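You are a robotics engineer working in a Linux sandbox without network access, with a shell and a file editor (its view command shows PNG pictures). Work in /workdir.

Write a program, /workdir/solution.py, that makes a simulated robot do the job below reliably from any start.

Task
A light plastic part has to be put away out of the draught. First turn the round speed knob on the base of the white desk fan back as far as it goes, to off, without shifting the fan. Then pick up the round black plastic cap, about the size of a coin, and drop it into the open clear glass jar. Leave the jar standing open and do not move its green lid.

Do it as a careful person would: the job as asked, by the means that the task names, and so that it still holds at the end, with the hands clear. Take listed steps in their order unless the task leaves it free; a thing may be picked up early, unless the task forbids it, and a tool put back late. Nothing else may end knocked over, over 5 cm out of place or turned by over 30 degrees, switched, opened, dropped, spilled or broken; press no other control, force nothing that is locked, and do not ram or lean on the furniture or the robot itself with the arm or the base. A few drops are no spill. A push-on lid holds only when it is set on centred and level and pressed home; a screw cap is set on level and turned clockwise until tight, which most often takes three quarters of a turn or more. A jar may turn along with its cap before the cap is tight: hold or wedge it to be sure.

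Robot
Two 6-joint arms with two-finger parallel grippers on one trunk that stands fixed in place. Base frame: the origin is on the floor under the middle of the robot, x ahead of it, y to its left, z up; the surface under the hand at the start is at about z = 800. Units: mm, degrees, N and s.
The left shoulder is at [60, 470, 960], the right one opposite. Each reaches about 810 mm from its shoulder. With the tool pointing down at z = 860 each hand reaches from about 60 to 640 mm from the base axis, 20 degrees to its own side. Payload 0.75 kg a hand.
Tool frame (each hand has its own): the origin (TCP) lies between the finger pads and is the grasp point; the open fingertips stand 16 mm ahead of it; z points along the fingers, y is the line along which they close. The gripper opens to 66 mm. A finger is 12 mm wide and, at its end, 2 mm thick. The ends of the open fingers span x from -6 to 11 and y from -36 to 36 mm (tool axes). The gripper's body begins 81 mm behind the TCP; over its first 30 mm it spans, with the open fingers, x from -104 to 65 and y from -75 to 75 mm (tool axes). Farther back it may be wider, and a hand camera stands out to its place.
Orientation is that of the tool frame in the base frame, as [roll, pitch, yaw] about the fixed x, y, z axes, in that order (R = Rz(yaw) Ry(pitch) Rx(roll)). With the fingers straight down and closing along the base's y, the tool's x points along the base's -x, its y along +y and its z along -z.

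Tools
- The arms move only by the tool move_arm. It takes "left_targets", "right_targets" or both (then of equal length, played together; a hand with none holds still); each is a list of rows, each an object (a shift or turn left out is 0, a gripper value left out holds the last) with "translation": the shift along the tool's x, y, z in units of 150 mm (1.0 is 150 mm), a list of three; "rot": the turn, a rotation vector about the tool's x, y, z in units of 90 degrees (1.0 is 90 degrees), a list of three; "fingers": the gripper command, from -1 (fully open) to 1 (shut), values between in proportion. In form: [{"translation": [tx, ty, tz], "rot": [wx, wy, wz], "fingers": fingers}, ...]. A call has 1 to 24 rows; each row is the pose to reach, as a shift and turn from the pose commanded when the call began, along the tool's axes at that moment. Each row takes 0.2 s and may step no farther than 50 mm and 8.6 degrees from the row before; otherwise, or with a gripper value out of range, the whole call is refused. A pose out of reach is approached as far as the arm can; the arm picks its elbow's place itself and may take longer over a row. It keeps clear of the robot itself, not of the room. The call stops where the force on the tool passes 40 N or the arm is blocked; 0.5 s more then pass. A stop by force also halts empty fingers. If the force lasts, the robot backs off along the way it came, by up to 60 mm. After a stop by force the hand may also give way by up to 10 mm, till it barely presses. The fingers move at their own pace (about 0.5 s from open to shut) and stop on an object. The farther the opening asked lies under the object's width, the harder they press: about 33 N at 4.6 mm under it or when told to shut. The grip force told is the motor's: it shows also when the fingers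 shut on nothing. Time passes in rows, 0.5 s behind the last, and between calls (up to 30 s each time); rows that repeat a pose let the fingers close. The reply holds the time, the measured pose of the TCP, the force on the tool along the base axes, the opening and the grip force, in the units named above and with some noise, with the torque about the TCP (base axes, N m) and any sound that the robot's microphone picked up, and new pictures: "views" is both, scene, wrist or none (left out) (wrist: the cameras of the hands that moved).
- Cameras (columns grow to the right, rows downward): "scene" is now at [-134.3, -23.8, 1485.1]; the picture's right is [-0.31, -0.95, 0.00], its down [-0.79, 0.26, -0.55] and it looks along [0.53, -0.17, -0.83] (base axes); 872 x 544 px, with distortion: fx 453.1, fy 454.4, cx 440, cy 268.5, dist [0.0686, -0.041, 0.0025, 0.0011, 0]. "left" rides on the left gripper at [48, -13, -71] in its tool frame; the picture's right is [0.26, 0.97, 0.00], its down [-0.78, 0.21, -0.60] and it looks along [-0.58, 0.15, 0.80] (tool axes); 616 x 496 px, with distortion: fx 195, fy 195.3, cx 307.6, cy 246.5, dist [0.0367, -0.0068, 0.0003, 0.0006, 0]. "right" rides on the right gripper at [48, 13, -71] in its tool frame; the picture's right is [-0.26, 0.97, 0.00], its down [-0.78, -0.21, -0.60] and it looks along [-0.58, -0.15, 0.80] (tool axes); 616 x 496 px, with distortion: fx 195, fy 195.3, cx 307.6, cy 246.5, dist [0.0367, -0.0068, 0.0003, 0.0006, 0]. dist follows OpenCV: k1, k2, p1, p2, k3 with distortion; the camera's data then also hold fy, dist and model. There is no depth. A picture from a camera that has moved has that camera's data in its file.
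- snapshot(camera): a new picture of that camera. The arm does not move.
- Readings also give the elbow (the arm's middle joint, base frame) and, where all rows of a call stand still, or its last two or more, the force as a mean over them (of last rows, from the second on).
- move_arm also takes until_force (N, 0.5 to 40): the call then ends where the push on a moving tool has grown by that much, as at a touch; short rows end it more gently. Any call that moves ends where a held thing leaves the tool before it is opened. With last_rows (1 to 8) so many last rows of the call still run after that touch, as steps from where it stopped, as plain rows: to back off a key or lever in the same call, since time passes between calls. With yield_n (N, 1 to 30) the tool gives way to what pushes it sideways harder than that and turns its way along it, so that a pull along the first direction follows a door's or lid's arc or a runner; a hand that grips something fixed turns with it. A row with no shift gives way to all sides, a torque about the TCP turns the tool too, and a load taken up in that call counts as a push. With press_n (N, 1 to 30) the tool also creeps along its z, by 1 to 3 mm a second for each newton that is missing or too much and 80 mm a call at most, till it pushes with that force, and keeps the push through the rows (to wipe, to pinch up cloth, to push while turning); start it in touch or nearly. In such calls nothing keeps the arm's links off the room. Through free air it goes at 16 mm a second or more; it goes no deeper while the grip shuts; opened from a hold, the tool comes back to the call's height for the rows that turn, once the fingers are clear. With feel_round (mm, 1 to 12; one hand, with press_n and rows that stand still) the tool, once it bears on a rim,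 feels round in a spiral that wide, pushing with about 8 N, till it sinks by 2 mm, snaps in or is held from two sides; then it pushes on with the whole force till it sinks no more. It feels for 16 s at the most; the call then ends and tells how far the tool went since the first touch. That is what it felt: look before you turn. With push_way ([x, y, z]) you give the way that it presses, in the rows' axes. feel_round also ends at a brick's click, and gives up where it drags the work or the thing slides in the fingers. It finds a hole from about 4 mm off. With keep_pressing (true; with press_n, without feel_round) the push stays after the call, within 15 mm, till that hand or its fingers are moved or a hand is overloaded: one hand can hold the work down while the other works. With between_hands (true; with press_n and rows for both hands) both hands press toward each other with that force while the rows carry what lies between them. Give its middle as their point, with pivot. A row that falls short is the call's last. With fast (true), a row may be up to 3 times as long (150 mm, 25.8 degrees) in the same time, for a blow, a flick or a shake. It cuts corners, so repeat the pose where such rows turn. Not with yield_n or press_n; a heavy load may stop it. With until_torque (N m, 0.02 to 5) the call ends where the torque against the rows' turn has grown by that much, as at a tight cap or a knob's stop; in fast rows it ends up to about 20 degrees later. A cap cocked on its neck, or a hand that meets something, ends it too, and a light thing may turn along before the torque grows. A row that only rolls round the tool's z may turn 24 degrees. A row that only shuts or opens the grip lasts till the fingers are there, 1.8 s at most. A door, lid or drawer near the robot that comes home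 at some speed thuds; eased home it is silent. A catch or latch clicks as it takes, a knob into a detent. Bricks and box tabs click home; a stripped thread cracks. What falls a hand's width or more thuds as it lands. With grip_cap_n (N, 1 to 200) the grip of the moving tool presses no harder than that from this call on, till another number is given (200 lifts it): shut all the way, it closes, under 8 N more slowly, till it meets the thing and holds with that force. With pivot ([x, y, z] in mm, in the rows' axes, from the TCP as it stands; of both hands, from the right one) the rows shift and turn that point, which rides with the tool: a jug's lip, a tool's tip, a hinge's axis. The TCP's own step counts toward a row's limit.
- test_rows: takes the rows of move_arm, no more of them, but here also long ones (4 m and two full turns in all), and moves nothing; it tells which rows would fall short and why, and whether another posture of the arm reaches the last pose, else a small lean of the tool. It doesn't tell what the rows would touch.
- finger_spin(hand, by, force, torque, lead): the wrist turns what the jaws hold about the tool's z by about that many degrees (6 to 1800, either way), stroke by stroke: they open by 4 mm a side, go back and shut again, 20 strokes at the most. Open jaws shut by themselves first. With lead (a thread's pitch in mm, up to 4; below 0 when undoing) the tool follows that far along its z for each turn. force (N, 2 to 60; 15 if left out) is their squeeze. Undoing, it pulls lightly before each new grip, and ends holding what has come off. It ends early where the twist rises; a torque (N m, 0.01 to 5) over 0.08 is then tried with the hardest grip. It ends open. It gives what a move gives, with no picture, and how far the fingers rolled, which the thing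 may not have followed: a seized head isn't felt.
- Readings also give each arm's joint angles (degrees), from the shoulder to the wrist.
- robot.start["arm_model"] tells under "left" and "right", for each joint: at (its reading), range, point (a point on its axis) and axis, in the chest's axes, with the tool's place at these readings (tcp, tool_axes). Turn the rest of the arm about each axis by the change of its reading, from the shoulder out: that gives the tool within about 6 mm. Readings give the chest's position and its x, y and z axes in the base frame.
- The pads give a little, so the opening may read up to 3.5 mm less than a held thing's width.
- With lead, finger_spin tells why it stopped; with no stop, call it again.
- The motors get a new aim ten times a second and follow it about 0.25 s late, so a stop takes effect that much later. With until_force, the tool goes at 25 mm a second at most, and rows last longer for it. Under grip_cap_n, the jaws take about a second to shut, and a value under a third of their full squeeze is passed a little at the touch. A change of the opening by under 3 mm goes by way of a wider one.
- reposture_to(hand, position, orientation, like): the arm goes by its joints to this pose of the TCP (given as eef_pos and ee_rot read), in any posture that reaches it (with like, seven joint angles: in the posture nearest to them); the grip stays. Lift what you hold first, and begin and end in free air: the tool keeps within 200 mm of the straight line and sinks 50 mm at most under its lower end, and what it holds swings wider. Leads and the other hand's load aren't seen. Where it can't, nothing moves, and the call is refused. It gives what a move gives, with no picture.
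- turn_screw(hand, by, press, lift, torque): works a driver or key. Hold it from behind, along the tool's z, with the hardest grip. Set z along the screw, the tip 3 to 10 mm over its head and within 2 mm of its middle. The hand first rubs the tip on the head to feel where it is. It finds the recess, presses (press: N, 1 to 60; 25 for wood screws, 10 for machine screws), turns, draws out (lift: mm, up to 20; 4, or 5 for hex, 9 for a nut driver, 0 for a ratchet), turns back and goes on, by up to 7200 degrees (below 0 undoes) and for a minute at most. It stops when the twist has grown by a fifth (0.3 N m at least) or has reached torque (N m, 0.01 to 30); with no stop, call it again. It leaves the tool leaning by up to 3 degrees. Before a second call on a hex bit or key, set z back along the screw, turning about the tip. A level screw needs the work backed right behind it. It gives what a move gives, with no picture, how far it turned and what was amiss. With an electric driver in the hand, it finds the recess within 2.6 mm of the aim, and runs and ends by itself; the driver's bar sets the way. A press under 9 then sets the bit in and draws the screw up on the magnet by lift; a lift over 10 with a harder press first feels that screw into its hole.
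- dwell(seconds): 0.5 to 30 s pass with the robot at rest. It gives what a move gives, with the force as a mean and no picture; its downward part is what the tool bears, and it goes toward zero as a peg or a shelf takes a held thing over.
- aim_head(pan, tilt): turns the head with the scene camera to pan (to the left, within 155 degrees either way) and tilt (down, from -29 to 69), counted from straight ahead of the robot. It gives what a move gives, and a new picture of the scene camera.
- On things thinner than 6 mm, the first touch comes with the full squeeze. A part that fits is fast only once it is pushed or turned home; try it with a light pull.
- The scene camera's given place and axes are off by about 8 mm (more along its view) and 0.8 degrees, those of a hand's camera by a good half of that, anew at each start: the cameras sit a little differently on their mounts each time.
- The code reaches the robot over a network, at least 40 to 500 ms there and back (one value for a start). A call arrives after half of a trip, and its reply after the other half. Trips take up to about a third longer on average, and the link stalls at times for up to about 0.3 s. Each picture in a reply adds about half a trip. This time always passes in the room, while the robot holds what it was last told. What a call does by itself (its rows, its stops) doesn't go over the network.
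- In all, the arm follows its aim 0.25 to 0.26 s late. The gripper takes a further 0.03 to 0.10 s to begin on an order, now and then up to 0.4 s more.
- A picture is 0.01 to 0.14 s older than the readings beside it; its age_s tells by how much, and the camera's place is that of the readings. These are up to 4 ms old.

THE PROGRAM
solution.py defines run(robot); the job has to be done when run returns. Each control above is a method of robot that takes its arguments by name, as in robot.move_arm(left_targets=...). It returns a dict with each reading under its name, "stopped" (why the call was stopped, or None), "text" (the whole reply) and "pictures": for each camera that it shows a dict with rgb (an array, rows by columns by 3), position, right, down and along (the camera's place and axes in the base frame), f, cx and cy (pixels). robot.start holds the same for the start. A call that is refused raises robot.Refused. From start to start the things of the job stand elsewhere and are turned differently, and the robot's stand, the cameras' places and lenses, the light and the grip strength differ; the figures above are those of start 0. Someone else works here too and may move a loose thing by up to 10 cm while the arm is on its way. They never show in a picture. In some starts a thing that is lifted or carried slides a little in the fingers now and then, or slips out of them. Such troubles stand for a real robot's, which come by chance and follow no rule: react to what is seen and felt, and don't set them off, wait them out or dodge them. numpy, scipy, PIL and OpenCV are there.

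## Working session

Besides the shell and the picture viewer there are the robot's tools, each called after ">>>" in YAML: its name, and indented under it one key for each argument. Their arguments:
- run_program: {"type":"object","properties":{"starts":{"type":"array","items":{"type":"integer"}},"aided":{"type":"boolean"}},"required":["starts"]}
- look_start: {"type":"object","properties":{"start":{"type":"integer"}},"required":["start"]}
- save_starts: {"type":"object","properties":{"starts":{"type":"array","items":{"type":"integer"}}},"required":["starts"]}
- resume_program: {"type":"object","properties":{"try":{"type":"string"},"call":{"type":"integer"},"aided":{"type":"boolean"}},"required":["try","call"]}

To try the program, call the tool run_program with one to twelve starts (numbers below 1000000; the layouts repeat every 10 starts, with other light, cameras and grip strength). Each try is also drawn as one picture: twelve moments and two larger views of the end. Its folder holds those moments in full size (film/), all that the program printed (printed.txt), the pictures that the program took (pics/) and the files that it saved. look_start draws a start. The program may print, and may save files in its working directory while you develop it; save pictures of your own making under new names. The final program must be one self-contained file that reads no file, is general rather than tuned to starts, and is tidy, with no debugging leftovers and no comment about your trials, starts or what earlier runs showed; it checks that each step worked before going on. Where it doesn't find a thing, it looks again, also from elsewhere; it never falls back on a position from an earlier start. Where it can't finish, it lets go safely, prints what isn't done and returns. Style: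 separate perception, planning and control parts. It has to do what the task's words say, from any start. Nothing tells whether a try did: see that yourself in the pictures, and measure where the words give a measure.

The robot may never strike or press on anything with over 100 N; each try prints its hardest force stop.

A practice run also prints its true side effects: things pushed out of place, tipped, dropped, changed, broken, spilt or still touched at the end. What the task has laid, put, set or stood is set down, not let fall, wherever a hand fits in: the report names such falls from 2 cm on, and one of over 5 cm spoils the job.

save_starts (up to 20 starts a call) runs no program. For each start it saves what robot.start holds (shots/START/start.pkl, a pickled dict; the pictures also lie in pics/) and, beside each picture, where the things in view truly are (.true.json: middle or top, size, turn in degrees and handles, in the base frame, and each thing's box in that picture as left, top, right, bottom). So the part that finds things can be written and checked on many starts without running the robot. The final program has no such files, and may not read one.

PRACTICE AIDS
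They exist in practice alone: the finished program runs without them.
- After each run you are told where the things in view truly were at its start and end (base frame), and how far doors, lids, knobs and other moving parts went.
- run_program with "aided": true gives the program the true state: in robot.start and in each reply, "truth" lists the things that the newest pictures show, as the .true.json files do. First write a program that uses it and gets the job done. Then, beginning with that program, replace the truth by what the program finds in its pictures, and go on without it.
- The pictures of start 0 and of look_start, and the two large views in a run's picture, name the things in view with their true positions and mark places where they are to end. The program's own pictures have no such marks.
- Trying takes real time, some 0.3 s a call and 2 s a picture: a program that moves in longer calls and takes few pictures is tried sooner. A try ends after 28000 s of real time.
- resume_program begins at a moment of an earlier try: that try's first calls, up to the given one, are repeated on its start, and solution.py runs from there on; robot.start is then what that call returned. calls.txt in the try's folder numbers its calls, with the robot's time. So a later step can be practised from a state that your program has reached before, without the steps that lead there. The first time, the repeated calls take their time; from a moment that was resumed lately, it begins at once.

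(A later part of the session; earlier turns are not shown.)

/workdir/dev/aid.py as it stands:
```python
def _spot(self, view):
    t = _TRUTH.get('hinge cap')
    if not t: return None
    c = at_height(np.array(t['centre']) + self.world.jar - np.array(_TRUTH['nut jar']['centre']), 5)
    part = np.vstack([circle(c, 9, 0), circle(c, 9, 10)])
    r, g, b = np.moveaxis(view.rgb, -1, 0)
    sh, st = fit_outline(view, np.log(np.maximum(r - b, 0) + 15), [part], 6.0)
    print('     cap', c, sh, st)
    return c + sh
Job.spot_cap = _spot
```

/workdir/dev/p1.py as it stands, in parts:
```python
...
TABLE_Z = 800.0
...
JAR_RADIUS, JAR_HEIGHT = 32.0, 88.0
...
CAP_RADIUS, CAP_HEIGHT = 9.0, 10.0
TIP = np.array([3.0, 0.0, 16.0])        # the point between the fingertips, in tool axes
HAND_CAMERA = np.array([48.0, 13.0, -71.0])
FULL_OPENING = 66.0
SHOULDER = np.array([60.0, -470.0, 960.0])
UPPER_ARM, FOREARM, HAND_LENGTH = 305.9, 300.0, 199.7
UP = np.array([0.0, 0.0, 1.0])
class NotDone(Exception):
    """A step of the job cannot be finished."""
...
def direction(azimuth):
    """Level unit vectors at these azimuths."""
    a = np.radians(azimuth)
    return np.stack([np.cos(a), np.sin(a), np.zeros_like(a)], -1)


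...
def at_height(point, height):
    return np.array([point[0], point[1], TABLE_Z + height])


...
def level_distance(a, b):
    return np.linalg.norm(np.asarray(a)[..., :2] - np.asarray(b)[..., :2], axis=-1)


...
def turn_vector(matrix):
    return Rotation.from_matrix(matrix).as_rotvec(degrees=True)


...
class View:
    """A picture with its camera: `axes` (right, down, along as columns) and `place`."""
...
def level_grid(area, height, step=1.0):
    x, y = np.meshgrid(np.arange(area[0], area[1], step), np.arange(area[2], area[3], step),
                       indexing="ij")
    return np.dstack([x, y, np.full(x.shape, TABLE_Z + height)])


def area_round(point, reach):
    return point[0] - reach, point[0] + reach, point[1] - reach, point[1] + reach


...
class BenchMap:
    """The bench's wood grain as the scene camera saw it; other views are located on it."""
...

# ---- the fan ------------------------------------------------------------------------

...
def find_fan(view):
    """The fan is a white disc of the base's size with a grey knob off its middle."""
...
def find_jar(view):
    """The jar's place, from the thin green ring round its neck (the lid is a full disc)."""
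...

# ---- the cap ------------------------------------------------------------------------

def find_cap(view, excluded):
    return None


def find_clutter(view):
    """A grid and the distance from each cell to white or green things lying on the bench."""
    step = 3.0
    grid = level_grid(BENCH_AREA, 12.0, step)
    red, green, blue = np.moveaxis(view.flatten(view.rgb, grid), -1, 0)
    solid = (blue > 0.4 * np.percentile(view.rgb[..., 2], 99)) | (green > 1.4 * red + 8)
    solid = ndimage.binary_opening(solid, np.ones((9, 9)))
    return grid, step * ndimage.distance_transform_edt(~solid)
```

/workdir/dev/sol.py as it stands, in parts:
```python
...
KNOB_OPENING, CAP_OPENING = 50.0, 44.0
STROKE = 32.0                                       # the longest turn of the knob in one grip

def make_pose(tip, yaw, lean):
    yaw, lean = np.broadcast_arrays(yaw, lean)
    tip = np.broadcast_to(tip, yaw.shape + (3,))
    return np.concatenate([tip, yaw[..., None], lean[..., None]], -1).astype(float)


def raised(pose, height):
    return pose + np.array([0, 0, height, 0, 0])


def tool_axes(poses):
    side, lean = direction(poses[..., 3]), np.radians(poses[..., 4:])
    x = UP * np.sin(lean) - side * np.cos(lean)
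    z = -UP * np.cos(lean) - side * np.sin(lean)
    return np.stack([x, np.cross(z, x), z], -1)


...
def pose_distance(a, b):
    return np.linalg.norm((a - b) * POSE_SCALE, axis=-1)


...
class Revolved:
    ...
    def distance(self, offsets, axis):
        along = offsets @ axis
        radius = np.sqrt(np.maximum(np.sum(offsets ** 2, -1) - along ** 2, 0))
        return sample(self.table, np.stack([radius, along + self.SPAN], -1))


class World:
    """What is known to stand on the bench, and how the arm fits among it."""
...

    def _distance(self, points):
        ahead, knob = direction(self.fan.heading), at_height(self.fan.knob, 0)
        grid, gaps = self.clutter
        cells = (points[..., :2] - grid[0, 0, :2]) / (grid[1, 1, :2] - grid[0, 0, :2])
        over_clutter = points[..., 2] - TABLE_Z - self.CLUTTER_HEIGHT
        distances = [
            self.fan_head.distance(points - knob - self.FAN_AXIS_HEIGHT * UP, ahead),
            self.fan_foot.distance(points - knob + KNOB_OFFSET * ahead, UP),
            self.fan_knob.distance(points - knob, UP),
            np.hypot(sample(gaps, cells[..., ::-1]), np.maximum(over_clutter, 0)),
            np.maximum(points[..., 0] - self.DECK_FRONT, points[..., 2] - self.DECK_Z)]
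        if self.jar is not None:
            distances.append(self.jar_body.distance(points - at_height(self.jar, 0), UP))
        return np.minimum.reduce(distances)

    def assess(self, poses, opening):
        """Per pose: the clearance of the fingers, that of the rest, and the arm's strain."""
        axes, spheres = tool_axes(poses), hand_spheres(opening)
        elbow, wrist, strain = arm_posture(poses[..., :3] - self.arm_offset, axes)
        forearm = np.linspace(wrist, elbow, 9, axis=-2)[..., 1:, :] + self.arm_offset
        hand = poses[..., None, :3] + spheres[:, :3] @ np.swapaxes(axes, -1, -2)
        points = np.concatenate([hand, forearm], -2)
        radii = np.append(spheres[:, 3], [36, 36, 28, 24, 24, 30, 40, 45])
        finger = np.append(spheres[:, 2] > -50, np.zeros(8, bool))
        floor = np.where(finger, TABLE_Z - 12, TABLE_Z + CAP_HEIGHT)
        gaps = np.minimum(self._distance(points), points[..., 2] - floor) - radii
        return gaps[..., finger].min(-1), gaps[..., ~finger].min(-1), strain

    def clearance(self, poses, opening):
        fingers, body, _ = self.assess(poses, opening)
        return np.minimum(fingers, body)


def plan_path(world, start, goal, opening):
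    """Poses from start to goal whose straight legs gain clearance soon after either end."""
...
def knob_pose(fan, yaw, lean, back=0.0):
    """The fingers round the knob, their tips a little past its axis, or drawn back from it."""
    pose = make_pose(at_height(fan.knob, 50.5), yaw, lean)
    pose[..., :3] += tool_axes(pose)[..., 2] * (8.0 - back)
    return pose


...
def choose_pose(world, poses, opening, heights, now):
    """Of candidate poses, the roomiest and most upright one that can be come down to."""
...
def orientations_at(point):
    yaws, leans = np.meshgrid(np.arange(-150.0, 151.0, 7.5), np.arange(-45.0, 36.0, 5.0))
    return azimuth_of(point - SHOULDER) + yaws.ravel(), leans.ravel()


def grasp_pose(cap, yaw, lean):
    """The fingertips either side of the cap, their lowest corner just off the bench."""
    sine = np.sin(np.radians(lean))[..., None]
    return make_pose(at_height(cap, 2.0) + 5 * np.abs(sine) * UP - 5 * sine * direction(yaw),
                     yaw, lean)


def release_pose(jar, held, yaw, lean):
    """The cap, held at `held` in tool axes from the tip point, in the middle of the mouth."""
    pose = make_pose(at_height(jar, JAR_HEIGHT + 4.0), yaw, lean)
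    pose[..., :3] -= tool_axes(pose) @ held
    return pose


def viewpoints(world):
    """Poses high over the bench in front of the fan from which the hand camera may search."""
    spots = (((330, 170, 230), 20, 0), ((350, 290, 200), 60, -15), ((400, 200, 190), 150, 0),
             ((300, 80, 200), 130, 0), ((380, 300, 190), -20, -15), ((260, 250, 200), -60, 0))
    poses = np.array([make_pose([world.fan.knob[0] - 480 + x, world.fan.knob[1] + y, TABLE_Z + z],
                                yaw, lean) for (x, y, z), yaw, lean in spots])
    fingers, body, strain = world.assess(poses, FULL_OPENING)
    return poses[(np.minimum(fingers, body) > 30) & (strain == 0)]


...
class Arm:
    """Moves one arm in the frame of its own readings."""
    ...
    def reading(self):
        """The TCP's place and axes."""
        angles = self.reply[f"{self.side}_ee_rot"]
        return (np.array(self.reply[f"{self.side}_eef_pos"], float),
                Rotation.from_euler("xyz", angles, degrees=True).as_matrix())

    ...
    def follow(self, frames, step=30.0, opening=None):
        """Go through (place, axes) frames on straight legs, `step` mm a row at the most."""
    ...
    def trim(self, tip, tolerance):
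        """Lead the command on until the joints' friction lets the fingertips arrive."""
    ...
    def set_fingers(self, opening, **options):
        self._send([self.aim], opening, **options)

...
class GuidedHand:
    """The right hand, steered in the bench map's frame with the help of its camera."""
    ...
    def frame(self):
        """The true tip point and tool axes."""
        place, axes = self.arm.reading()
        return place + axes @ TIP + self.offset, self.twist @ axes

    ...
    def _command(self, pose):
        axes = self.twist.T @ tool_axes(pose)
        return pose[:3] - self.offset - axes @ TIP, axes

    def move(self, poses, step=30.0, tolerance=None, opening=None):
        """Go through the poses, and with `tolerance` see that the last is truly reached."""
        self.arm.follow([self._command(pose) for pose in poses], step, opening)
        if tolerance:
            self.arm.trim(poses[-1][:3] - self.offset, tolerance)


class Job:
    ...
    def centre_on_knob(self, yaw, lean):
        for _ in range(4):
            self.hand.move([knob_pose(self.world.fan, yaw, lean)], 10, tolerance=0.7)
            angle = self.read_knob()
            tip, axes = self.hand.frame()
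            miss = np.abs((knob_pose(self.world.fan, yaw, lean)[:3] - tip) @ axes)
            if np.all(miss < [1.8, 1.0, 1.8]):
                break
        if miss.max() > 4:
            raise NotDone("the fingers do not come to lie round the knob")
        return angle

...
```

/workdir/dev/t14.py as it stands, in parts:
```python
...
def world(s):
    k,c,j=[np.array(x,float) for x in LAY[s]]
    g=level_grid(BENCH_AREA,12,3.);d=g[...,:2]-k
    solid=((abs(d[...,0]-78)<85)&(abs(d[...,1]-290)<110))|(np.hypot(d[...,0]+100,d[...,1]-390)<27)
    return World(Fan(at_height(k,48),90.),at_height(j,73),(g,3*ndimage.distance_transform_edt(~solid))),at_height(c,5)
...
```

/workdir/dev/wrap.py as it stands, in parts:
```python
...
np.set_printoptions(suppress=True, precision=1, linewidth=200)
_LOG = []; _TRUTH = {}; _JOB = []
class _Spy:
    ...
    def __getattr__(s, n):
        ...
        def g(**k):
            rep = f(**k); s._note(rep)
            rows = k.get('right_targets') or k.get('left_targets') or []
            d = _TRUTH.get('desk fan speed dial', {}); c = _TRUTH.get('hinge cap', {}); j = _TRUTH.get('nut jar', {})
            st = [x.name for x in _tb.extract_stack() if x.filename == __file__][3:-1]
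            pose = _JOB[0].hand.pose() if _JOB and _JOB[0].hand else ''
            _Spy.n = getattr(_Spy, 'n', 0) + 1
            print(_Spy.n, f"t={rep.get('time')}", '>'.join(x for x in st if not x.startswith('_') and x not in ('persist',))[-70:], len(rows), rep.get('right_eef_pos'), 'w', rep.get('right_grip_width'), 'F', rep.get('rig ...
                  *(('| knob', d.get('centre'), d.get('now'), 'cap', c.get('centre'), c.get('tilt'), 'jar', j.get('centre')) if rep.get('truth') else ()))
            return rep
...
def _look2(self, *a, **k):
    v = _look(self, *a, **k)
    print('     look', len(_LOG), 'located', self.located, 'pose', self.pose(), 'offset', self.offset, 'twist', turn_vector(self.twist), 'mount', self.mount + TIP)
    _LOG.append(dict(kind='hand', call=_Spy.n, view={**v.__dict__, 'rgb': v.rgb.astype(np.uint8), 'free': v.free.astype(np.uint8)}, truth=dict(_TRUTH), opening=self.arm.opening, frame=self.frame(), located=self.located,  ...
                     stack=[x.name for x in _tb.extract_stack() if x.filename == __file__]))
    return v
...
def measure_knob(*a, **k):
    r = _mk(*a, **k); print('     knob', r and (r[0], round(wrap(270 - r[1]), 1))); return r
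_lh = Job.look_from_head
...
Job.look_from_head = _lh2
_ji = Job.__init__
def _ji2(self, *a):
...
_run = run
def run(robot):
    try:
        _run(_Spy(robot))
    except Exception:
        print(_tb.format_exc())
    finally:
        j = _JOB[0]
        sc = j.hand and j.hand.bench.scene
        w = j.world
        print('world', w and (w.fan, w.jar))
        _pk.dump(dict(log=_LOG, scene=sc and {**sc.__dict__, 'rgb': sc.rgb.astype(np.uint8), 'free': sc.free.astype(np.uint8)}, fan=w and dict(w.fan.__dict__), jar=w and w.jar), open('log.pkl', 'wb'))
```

```bash
cd /workdir/dev && python - <<'E'
s=open('p1.py').read()
s=s.replace("""HAND_CAMERA = np.array([48.0, 13.0, -71.0])
""","""HAND_CAMERA = np.array([48.0, 13.0, -71.0])
HAND_CAMERA_AXES = np.array([[-0.26, 0.97, 0.0], [-0.78, -0.21, -0.6], [-0.58, -0.15, 0.8]]).T
""")
open('p1.py','w').write(s)
s=open('p2.py').read()
s=s[:s.index('def viewpoints(world):')]+'''def peering_pose(jar, yaw, lean):
    """The hand camera straight over the jar's mouth."""
    pose = make_pose(at_height(jar, CARRY_HEIGHT), yaw, lean)
    pose[..., :2] -= (tool_axes(pose) @ (HAND_CAMERA - TIP))[..., :2]
    return pose


def high_poses(world):
    """Poses over the bench in front of the fan with plenty of room all round."""
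    middle = world.in_front_of_fan()
    ticks = (middle[0] + np.arange(-120, 121, 60), middle[1] + np.arange(-120, 121, 60),
             [TABLE_Z + 150, TABLE_Z + 200], np.arange(-60, 181, 30), [-20, 0, 20])
    poses = np.stack(np.meshgrid(*ticks), -1).reshape(-1, 5)
    fingers, body, strain = world.assess(poses, FULL_OPENING)
    return poses[(np.minimum(fingers, body) > 45) & (strain == 0)]


def viewpoints(world, near, now, count):
    """Poses from which the hand camera sees most of what it has not yet seen round a place."""
    spots = level_grid(area_round(near, 241), 0.0, 20.0).reshape(-1, 3)
    spots = spots[world.distance(spots + 10 * UP) > 5]
    unseen = np.exp(-level_distance(spots, near) / 70)
    poses = high_poses(world)
    axes = tool_axes(poses)
    rays = spots - (poses[:, :3] + axes @ (HAND_CAMERA - TIP))[:, None]
    right, down, along = np.moveaxis(rays @ axes @ HAND_CAMERA_AXES, -1, 0)
    shown = (np.abs(right) < 1.3 * along) & (down > -1.1 * along) & (down < -0.25 * along)
    if world.jar is not None:
        for height in (30, 60, JAR_HEIGHT):
            shown &= level_distance(spots + rays * height / rays[..., 2:], world.jar) > 40
    quality = shown * np.minimum(250 / np.linalg.norm(rays, axis=-1), 0.95) ** 2
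    for _ in range(min(count, len(poses))):
        best = np.argmax((quality @ unseen) / (1 + pose_distance(poses, now) / 1500))
        unseen, now = unseen * (1 - quality[best]), poses[best]
        quality[best] = 0
        yield now
'''
s=s.replace("def _distance(self, points):","def in_front_of_fan(self):\n        \"\"\"The middle of the bench that lies in the draught and within the arm's reach.\"\"\"\n        return self.fan.knob + 170 * direction(self.fan.heading) - [120, 0, 0]\n\n    def distance(self, points):").replace("self._distance(","self.distance(")
s=s.replace("STROKE = 32.0 ","CARRY_HEIGHT = JAR_HEIGHT + 27.0                    # the fingertips pass over the jar\nSTROKE = 32.0 ")
open('p2.py','w').write(s)

s=open('p3.py').read()
s=s[:s.index('    def move(self, poses')]+'''    def move(self, poses, step=30.0, tolerance=None):
        """Go through the poses, and with `tolerance` see that the last is truly reached."""
        self.arm.follow([self._command(pose) for pose in poses], step)
        if tolerance:
            self.settle(poses[-1], tolerance)

    def settle(self, pose, tolerance):
        self.arm.trim(pose[:3] - self.offset, tolerance)


class Job:
    """The steps of the task, each checked before the next."""

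    KNOB_GRIP, CAP_GRIP = 7.0, 20.0     # N; the fingers slip on the knob before the fan turns
    OVERRUN = 10.0                      # how far the fingers go on past the knob's stop

    def __init__(self, robot):
        self.robot = robot
        self.left, self.arm = Arm(robot, "left"), Arm(robot, "right")
        self.hand = self.world = None
        self.cap = None                 # where the cap was last known to be
        self.held = None                # where it lies in the fingers, while they hold it
        self.not_the_cap = []           # dark spots that a close look has ruled out
        self.to_do = ["the fan is not turned off", "the cap is not in the jar"]

    def run(self):
        self.persist(self.clear_the_view, 2)
        self.persist(self.survey, 2)
        self.persist(self.switch_fan_off, 4)
        self.to_do.pop(0)
        self.persist(self.put_cap_away, 10)
        self.to_do.pop(0)
        self.withdraw()

    def persist(self, step, attempts):
        for left in reversed(range(attempts)):
            try:
                return step()
            except (Blocked, NotDone) as trouble:
                if not left:
                    raise
                print(f"Trying again: {trouble}.")

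    # ---- getting about ----------------------------------------------------------------

    def clear_the_view(self):
        """Draw both hands back, above the tall things, to their own sides."""
        upright = tool_axes(make_pose(np.zeros(3), 0, 0))
        place = self.left.reading()[0]
        if place[1] < 400:
            self.left.follow([(np.array([240, place[1] + 30, 1150]), upright),
                              (np.array([240, 470, 1170]), upright)], 40)
        place = self.arm.reading()[0]
        self.arm.follow([(np.array([210, place[1], min(place[2], 1150)]), upright),
                         (np.array([200, -400, 1100]), upright)], 32, FULL_OPENING)

    def survey(self):
        """Map the bench, find the fan and the jar, and measure the hand's own errors."""
        for pan, tilt in ((-10, 52), (-30, 48), (15, 48), (-10, 35)):
            self.robot.aim_head(pan=pan, tilt=tilt)
            scene = View(self.robot.snapshot(camera="scene")["pictures"]["scene"])
            fan = find_fan(scene)
            if fan is not None:
                break
        else:
            raise NotDone("the fan is not to be seen")
        self.hand = GuidedHand(self.arm, BenchMap(scene))
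        self.world = World(fan, find_jar(scene), find_clutter(scene))
        for pose in viewpoints(self.world, self.world.in_front_of_fan(), self.hand.pose(), 5):
            self.travel(pose, guided=False)
            self.hand.look(calibrate=True)
            if self.hand.located:
                break
        else:
            raise NotDone("the hand camera does not recognise the bench")
        self.world = World(find_fan(scene) or fan, find_jar(scene), find_clutter(scene))
        self.world.arm_offset = self.hand.offset
        if self.world.jar is None:
            self.search("jar", self.note_jar, self.world.in_front_of_fan())

    def note_jar(self, view):
        jar = find_jar(view)
        if jar is not None:
            self.world.jar = jar
        return jar

    def look(self, calibrate=False):
        view = self.hand.look(calibrate)
        self.world.arm_offset = self.hand.offset
        self.note_jar(view)
        return view

    def look_from_head(self):
        view = View(self.robot.snapshot(camera="scene")["pictures"]["scene"])
        view.place, view.axes = self.hand.bench.scene.place, self.hand.bench.scene.axes
        self.note_jar(view)
        return view

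    def search(self, name, spot, near):
        """Look round from one place after another till `spot` finds the thing in a view."""
        for pose in viewpoints(self.world, near, self.hand.pose(), 7):
            self.travel(pose)
            found = spot(self.look(calibrate=self.held is None))
            if found is not None:
                return found
        raise NotDone(f"the {name} is not to be seen")

    def travel(self, goal, guided=True, tolerance=None):
        """Go to a pose round the obstacles; the tighter the way, the more often look."""
        opening = self.arm.opening
        path = plan_path(self.world, self.hand.pose(), goal, opening)
        poses = np.vstack([np.linspace(a, b, int(pose_distance(a, b) / 22) + 2)[1:]
                           for a, b in zip(path, path[1:])])
        while len(poses):
            room = self.world.clearance(poses, opening)
            drift = 0.08 * pose_distance(poses, self.hand.pose())
            unsure = np.flatnonzero(drift > np.maximum(room - 6, 3)) if guided else []
            count = max(unsure[0], 1) if len(unsure) else len(poses)
            leg, poses = poses[:count], poses[count:]
            self.hand.move(leg, 30 if room[:count].min() > 20 else 12,
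                           3.0 if len(poses) else tolerance)
            if len(poses):
                jar = self.world.jar
                self.look()
                if jar is not None and level_distance(jar, self.world.jar) > 10:
                    return self.travel(goal, guided, tolerance)

    def withdraw(self):
        """Bring the hand up and clear of everything."""
        poses = high_poses(self.world)
        self.travel(poses[np.argmin(pose_distance(poses, self.hand.pose()) - 2 * poses[:, 2])])

'''+s[s.index('    # ---- the fan ---'):s.index('    # ---- the cap ---')]+'''    # ---- the cap ----------------------------------------------------------------------

    def spot_cap(self, view):
        return find_cap(view, self.world)

    def pick_cap(self):
        """Come down on the cap by stages, looking at each, grip it and lift it."""
        cap = self.cap
        self.arm.set_fingers(CAP_OPENING)
        pose = choose_pose(self.world, grasp_pose(cap, *orientations_at(cap)), CAP_OPENING,
                           np.linspace(0, CARRY_HEIGHT, 6), self.hand.pose())
        for height in (CARRY_HEIGHT, 40.0, 12.0, 0.0, 0.0, 0.0):
            goal = raised(grasp_pose(cap, *pose[3:]), height)
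            if height == CARRY_HEIGHT:
                self.travel(goal)
            else:
                self.hand.move([goal], 12, tolerance=1.0 if height < 20 else None)
            expected, cap = cap, self.spot_cap(self.look())
            if cap is None or level_distance(cap, expected) > 15:
                raise NotDone("the cap is not where it was seen")
            tip, axes = self.hand.frame()
            if np.all(np.abs(grasp_pose(cap, *pose[3:])[:3] - tip) < 1.6):
                break
        self.arm.set_fingers(0, grip_cap_n=self.CAP_GRIP)
        tip, axes = self.hand.frame()
        self.held = (at_height(cap, CAP_HEIGHT / 2) - tip) @ axes * [1, 0, 1]
        self.check_hold()
        self.hand.move([raised(self.hand.pose(), CARRY_HEIGHT)], 20, tolerance=8.0)

    def holding(self):
        """Whether the cap is in the fingers; if it has just left them, note where."""
        if self.held is not None and not 5 < self.arm.opening < 23:
            self.held, self.cap = None, self.hand.frame()[0]
        return self.held is not None

    def check_hold(self):
        if not self.holding():
            raise NotDone("the cap is not in the fingers")

    def drop_cap(self):
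        """Bring the cap to the middle of the jar's mouth by stages and let it go."""
        jar, held = self.world.jar, self.held
        pose = choose_pose(self.world, release_pose(jar, held, *orientations_at(jar)),
                           self.arm.opening, (8, 40), self.hand.pose())
        self.travel(raised(pose, 35))
        for height in (10.0, 0.0, None):
            expected, jar = jar, self.note_jar(self.look())
            self.check_hold()
            if jar is None:
                jar = self.note_jar(self.look_from_head())
            if jar is None:
                self.search("jar", self.note_jar, expected)
            if jar is None or level_distance(jar, expected) > 8:
                raise NotDone("the jar is not where it was seen")
            if height is not None:
                self.hand.move([raised(release_pose(jar, held, *pose[3:]), height)], 12, 2.0)
        self.arm.set_fingers(30)
        self.held, self.cap = None, jar
        self.hand.move([raised(self.hand.pose(), 40)], 15)

    def cap_in_jar(self):
        jar = self.world.jar
        self.travel(choose_pose(self.world, peering_pose(jar, *orientations_at(jar)),
                                self.arm.opening, (0,), self.hand.pose()))
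        return self.spot_cap(self.look()) is not None

    def put_cap_away(self):
        if not self.holding():
            near = self.world.in_front_of_fan() if self.cap is None else self.cap
            self.cap = self.search("cap", self.spot_cap, near)
            self.pick_cap()
        self.drop_cap()
        if not self.cap_in_jar():
            raise NotDone("the cap is not to be seen in the jar")


'''+s[s.index('def run(robot):'):]
s=s.replace("self.hand.move([knob_pose(self.world.fan, yaw, lean)], 10, tolerance=0.7)","self.hand.settle(knob_pose(self.world.fan, yaw, lean), 0.9)")
open('p3.py','w').write(s)

s=open('wrap.py').read()
s=s.replace("_LOG = []; _TRUTH","_TR = open('trace.txt', 'w')\n_print = print\ndef _tr(*a): _print(*a, file=_TR, flush=True)\ndef print(*a): _tr(*a); _print(*a)\n_LOG = []; _TRUTH")
s=s.replace("print(_Spy.n","_tr(_Spy.n").replace("print('     look'","_tr('     look'").replace("print('     knob'","_tr('     knob'").replace("print('world'","_tr('world'")
s=s.replace("len(rows), rep.get('right_eef_pos'),","len(rows), rep.get('right_eef_pos'),")
s=s.replace("_ji = Job.__init__","""_sd = Arm._send
def _sd2(self, *a, **k):
    try: _sd(self, *a, **k)
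    except Blocked:
        _tr('     TEXT', self.reply['text'][:400]); raise
    p, ax = self.reading()
    if len(a[0]) > 1: _tr('     lead', self.aim[0] - p, turn_vector(self.aim[1] @ ax.T))
Arm._send = _sd2
_ji = Job.__init__""")
open('wrap.py','w').write(s)
s=open('aid.py').read().replace("print(","_tr(")
s+='''
_sv = Job.survey
def _sv2(self):
    _sv(self)
    for pose in list(viewpoints(self.world, self.world.in_front_of_fan(), self.hand.pose(), 4))[1:]:
        self.travel(pose); self.look()
Job.survey = _sv2
'''
open('aid.py','w').write(s)
E
cat p1.py p2.py p3.py > sol.py; cat > t15.py <<'E'
from t14 import *
for s in (0,1,5,7,8):
    W,cap=world(s);t=time.time();park=make_pose([197,-400,1084],0,0)
    V=np.array(list(viewpoints(W,W.in_front_of_fan(),park,5)));print(s,len(high_poses(W)),round(time.time()-t,1),*V)
E
python t15.py; cat p1.py p2.py p3.py wrap.py aid.py > ../solution.py
```

```text
0 551 0.3 [ 300. -150.  950.    0.  -20.] [360. -90. 950.  90.   0.] [420. -30. 950.  60. -20.] [240. -30. 950.   0. -20.] [360. -90. 950.   0. -20.]
1 389 0.3 [ 300. -100.  950.   30.  -20.] [360. -40. 950.  60. -20.] [300.  20. 950. -30. -20.] [ 360. -100.  950.  -30.  -20.] [420.  20. 950.  90. -20.]
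5 593 0.3 [ 350. -200.  950.   30.  -20.] [ 410. -140.  950.   90.    0.] [350. -20. 950. 150.  20.] [ 470. -140.  950.  150.    0.] [350. -80. 950. 180. -20.]
7 301 0.1 [ 350. -100.  950.    0.  -20.] [410. -40. 950.  60. -20.] [290. -40. 950.   0.   0.] [470. -40. 950.  30. -20.] [350. -40. 950.  30.   0.]
8 445 0.1 [410. -90. 950. 180.   0.] [290. -90. 950. 180.   0.] [410. -90. 950.  90.   0.] [290. -90. 950.  30. -20.] [470. -90. 950.  30. -20.]
```

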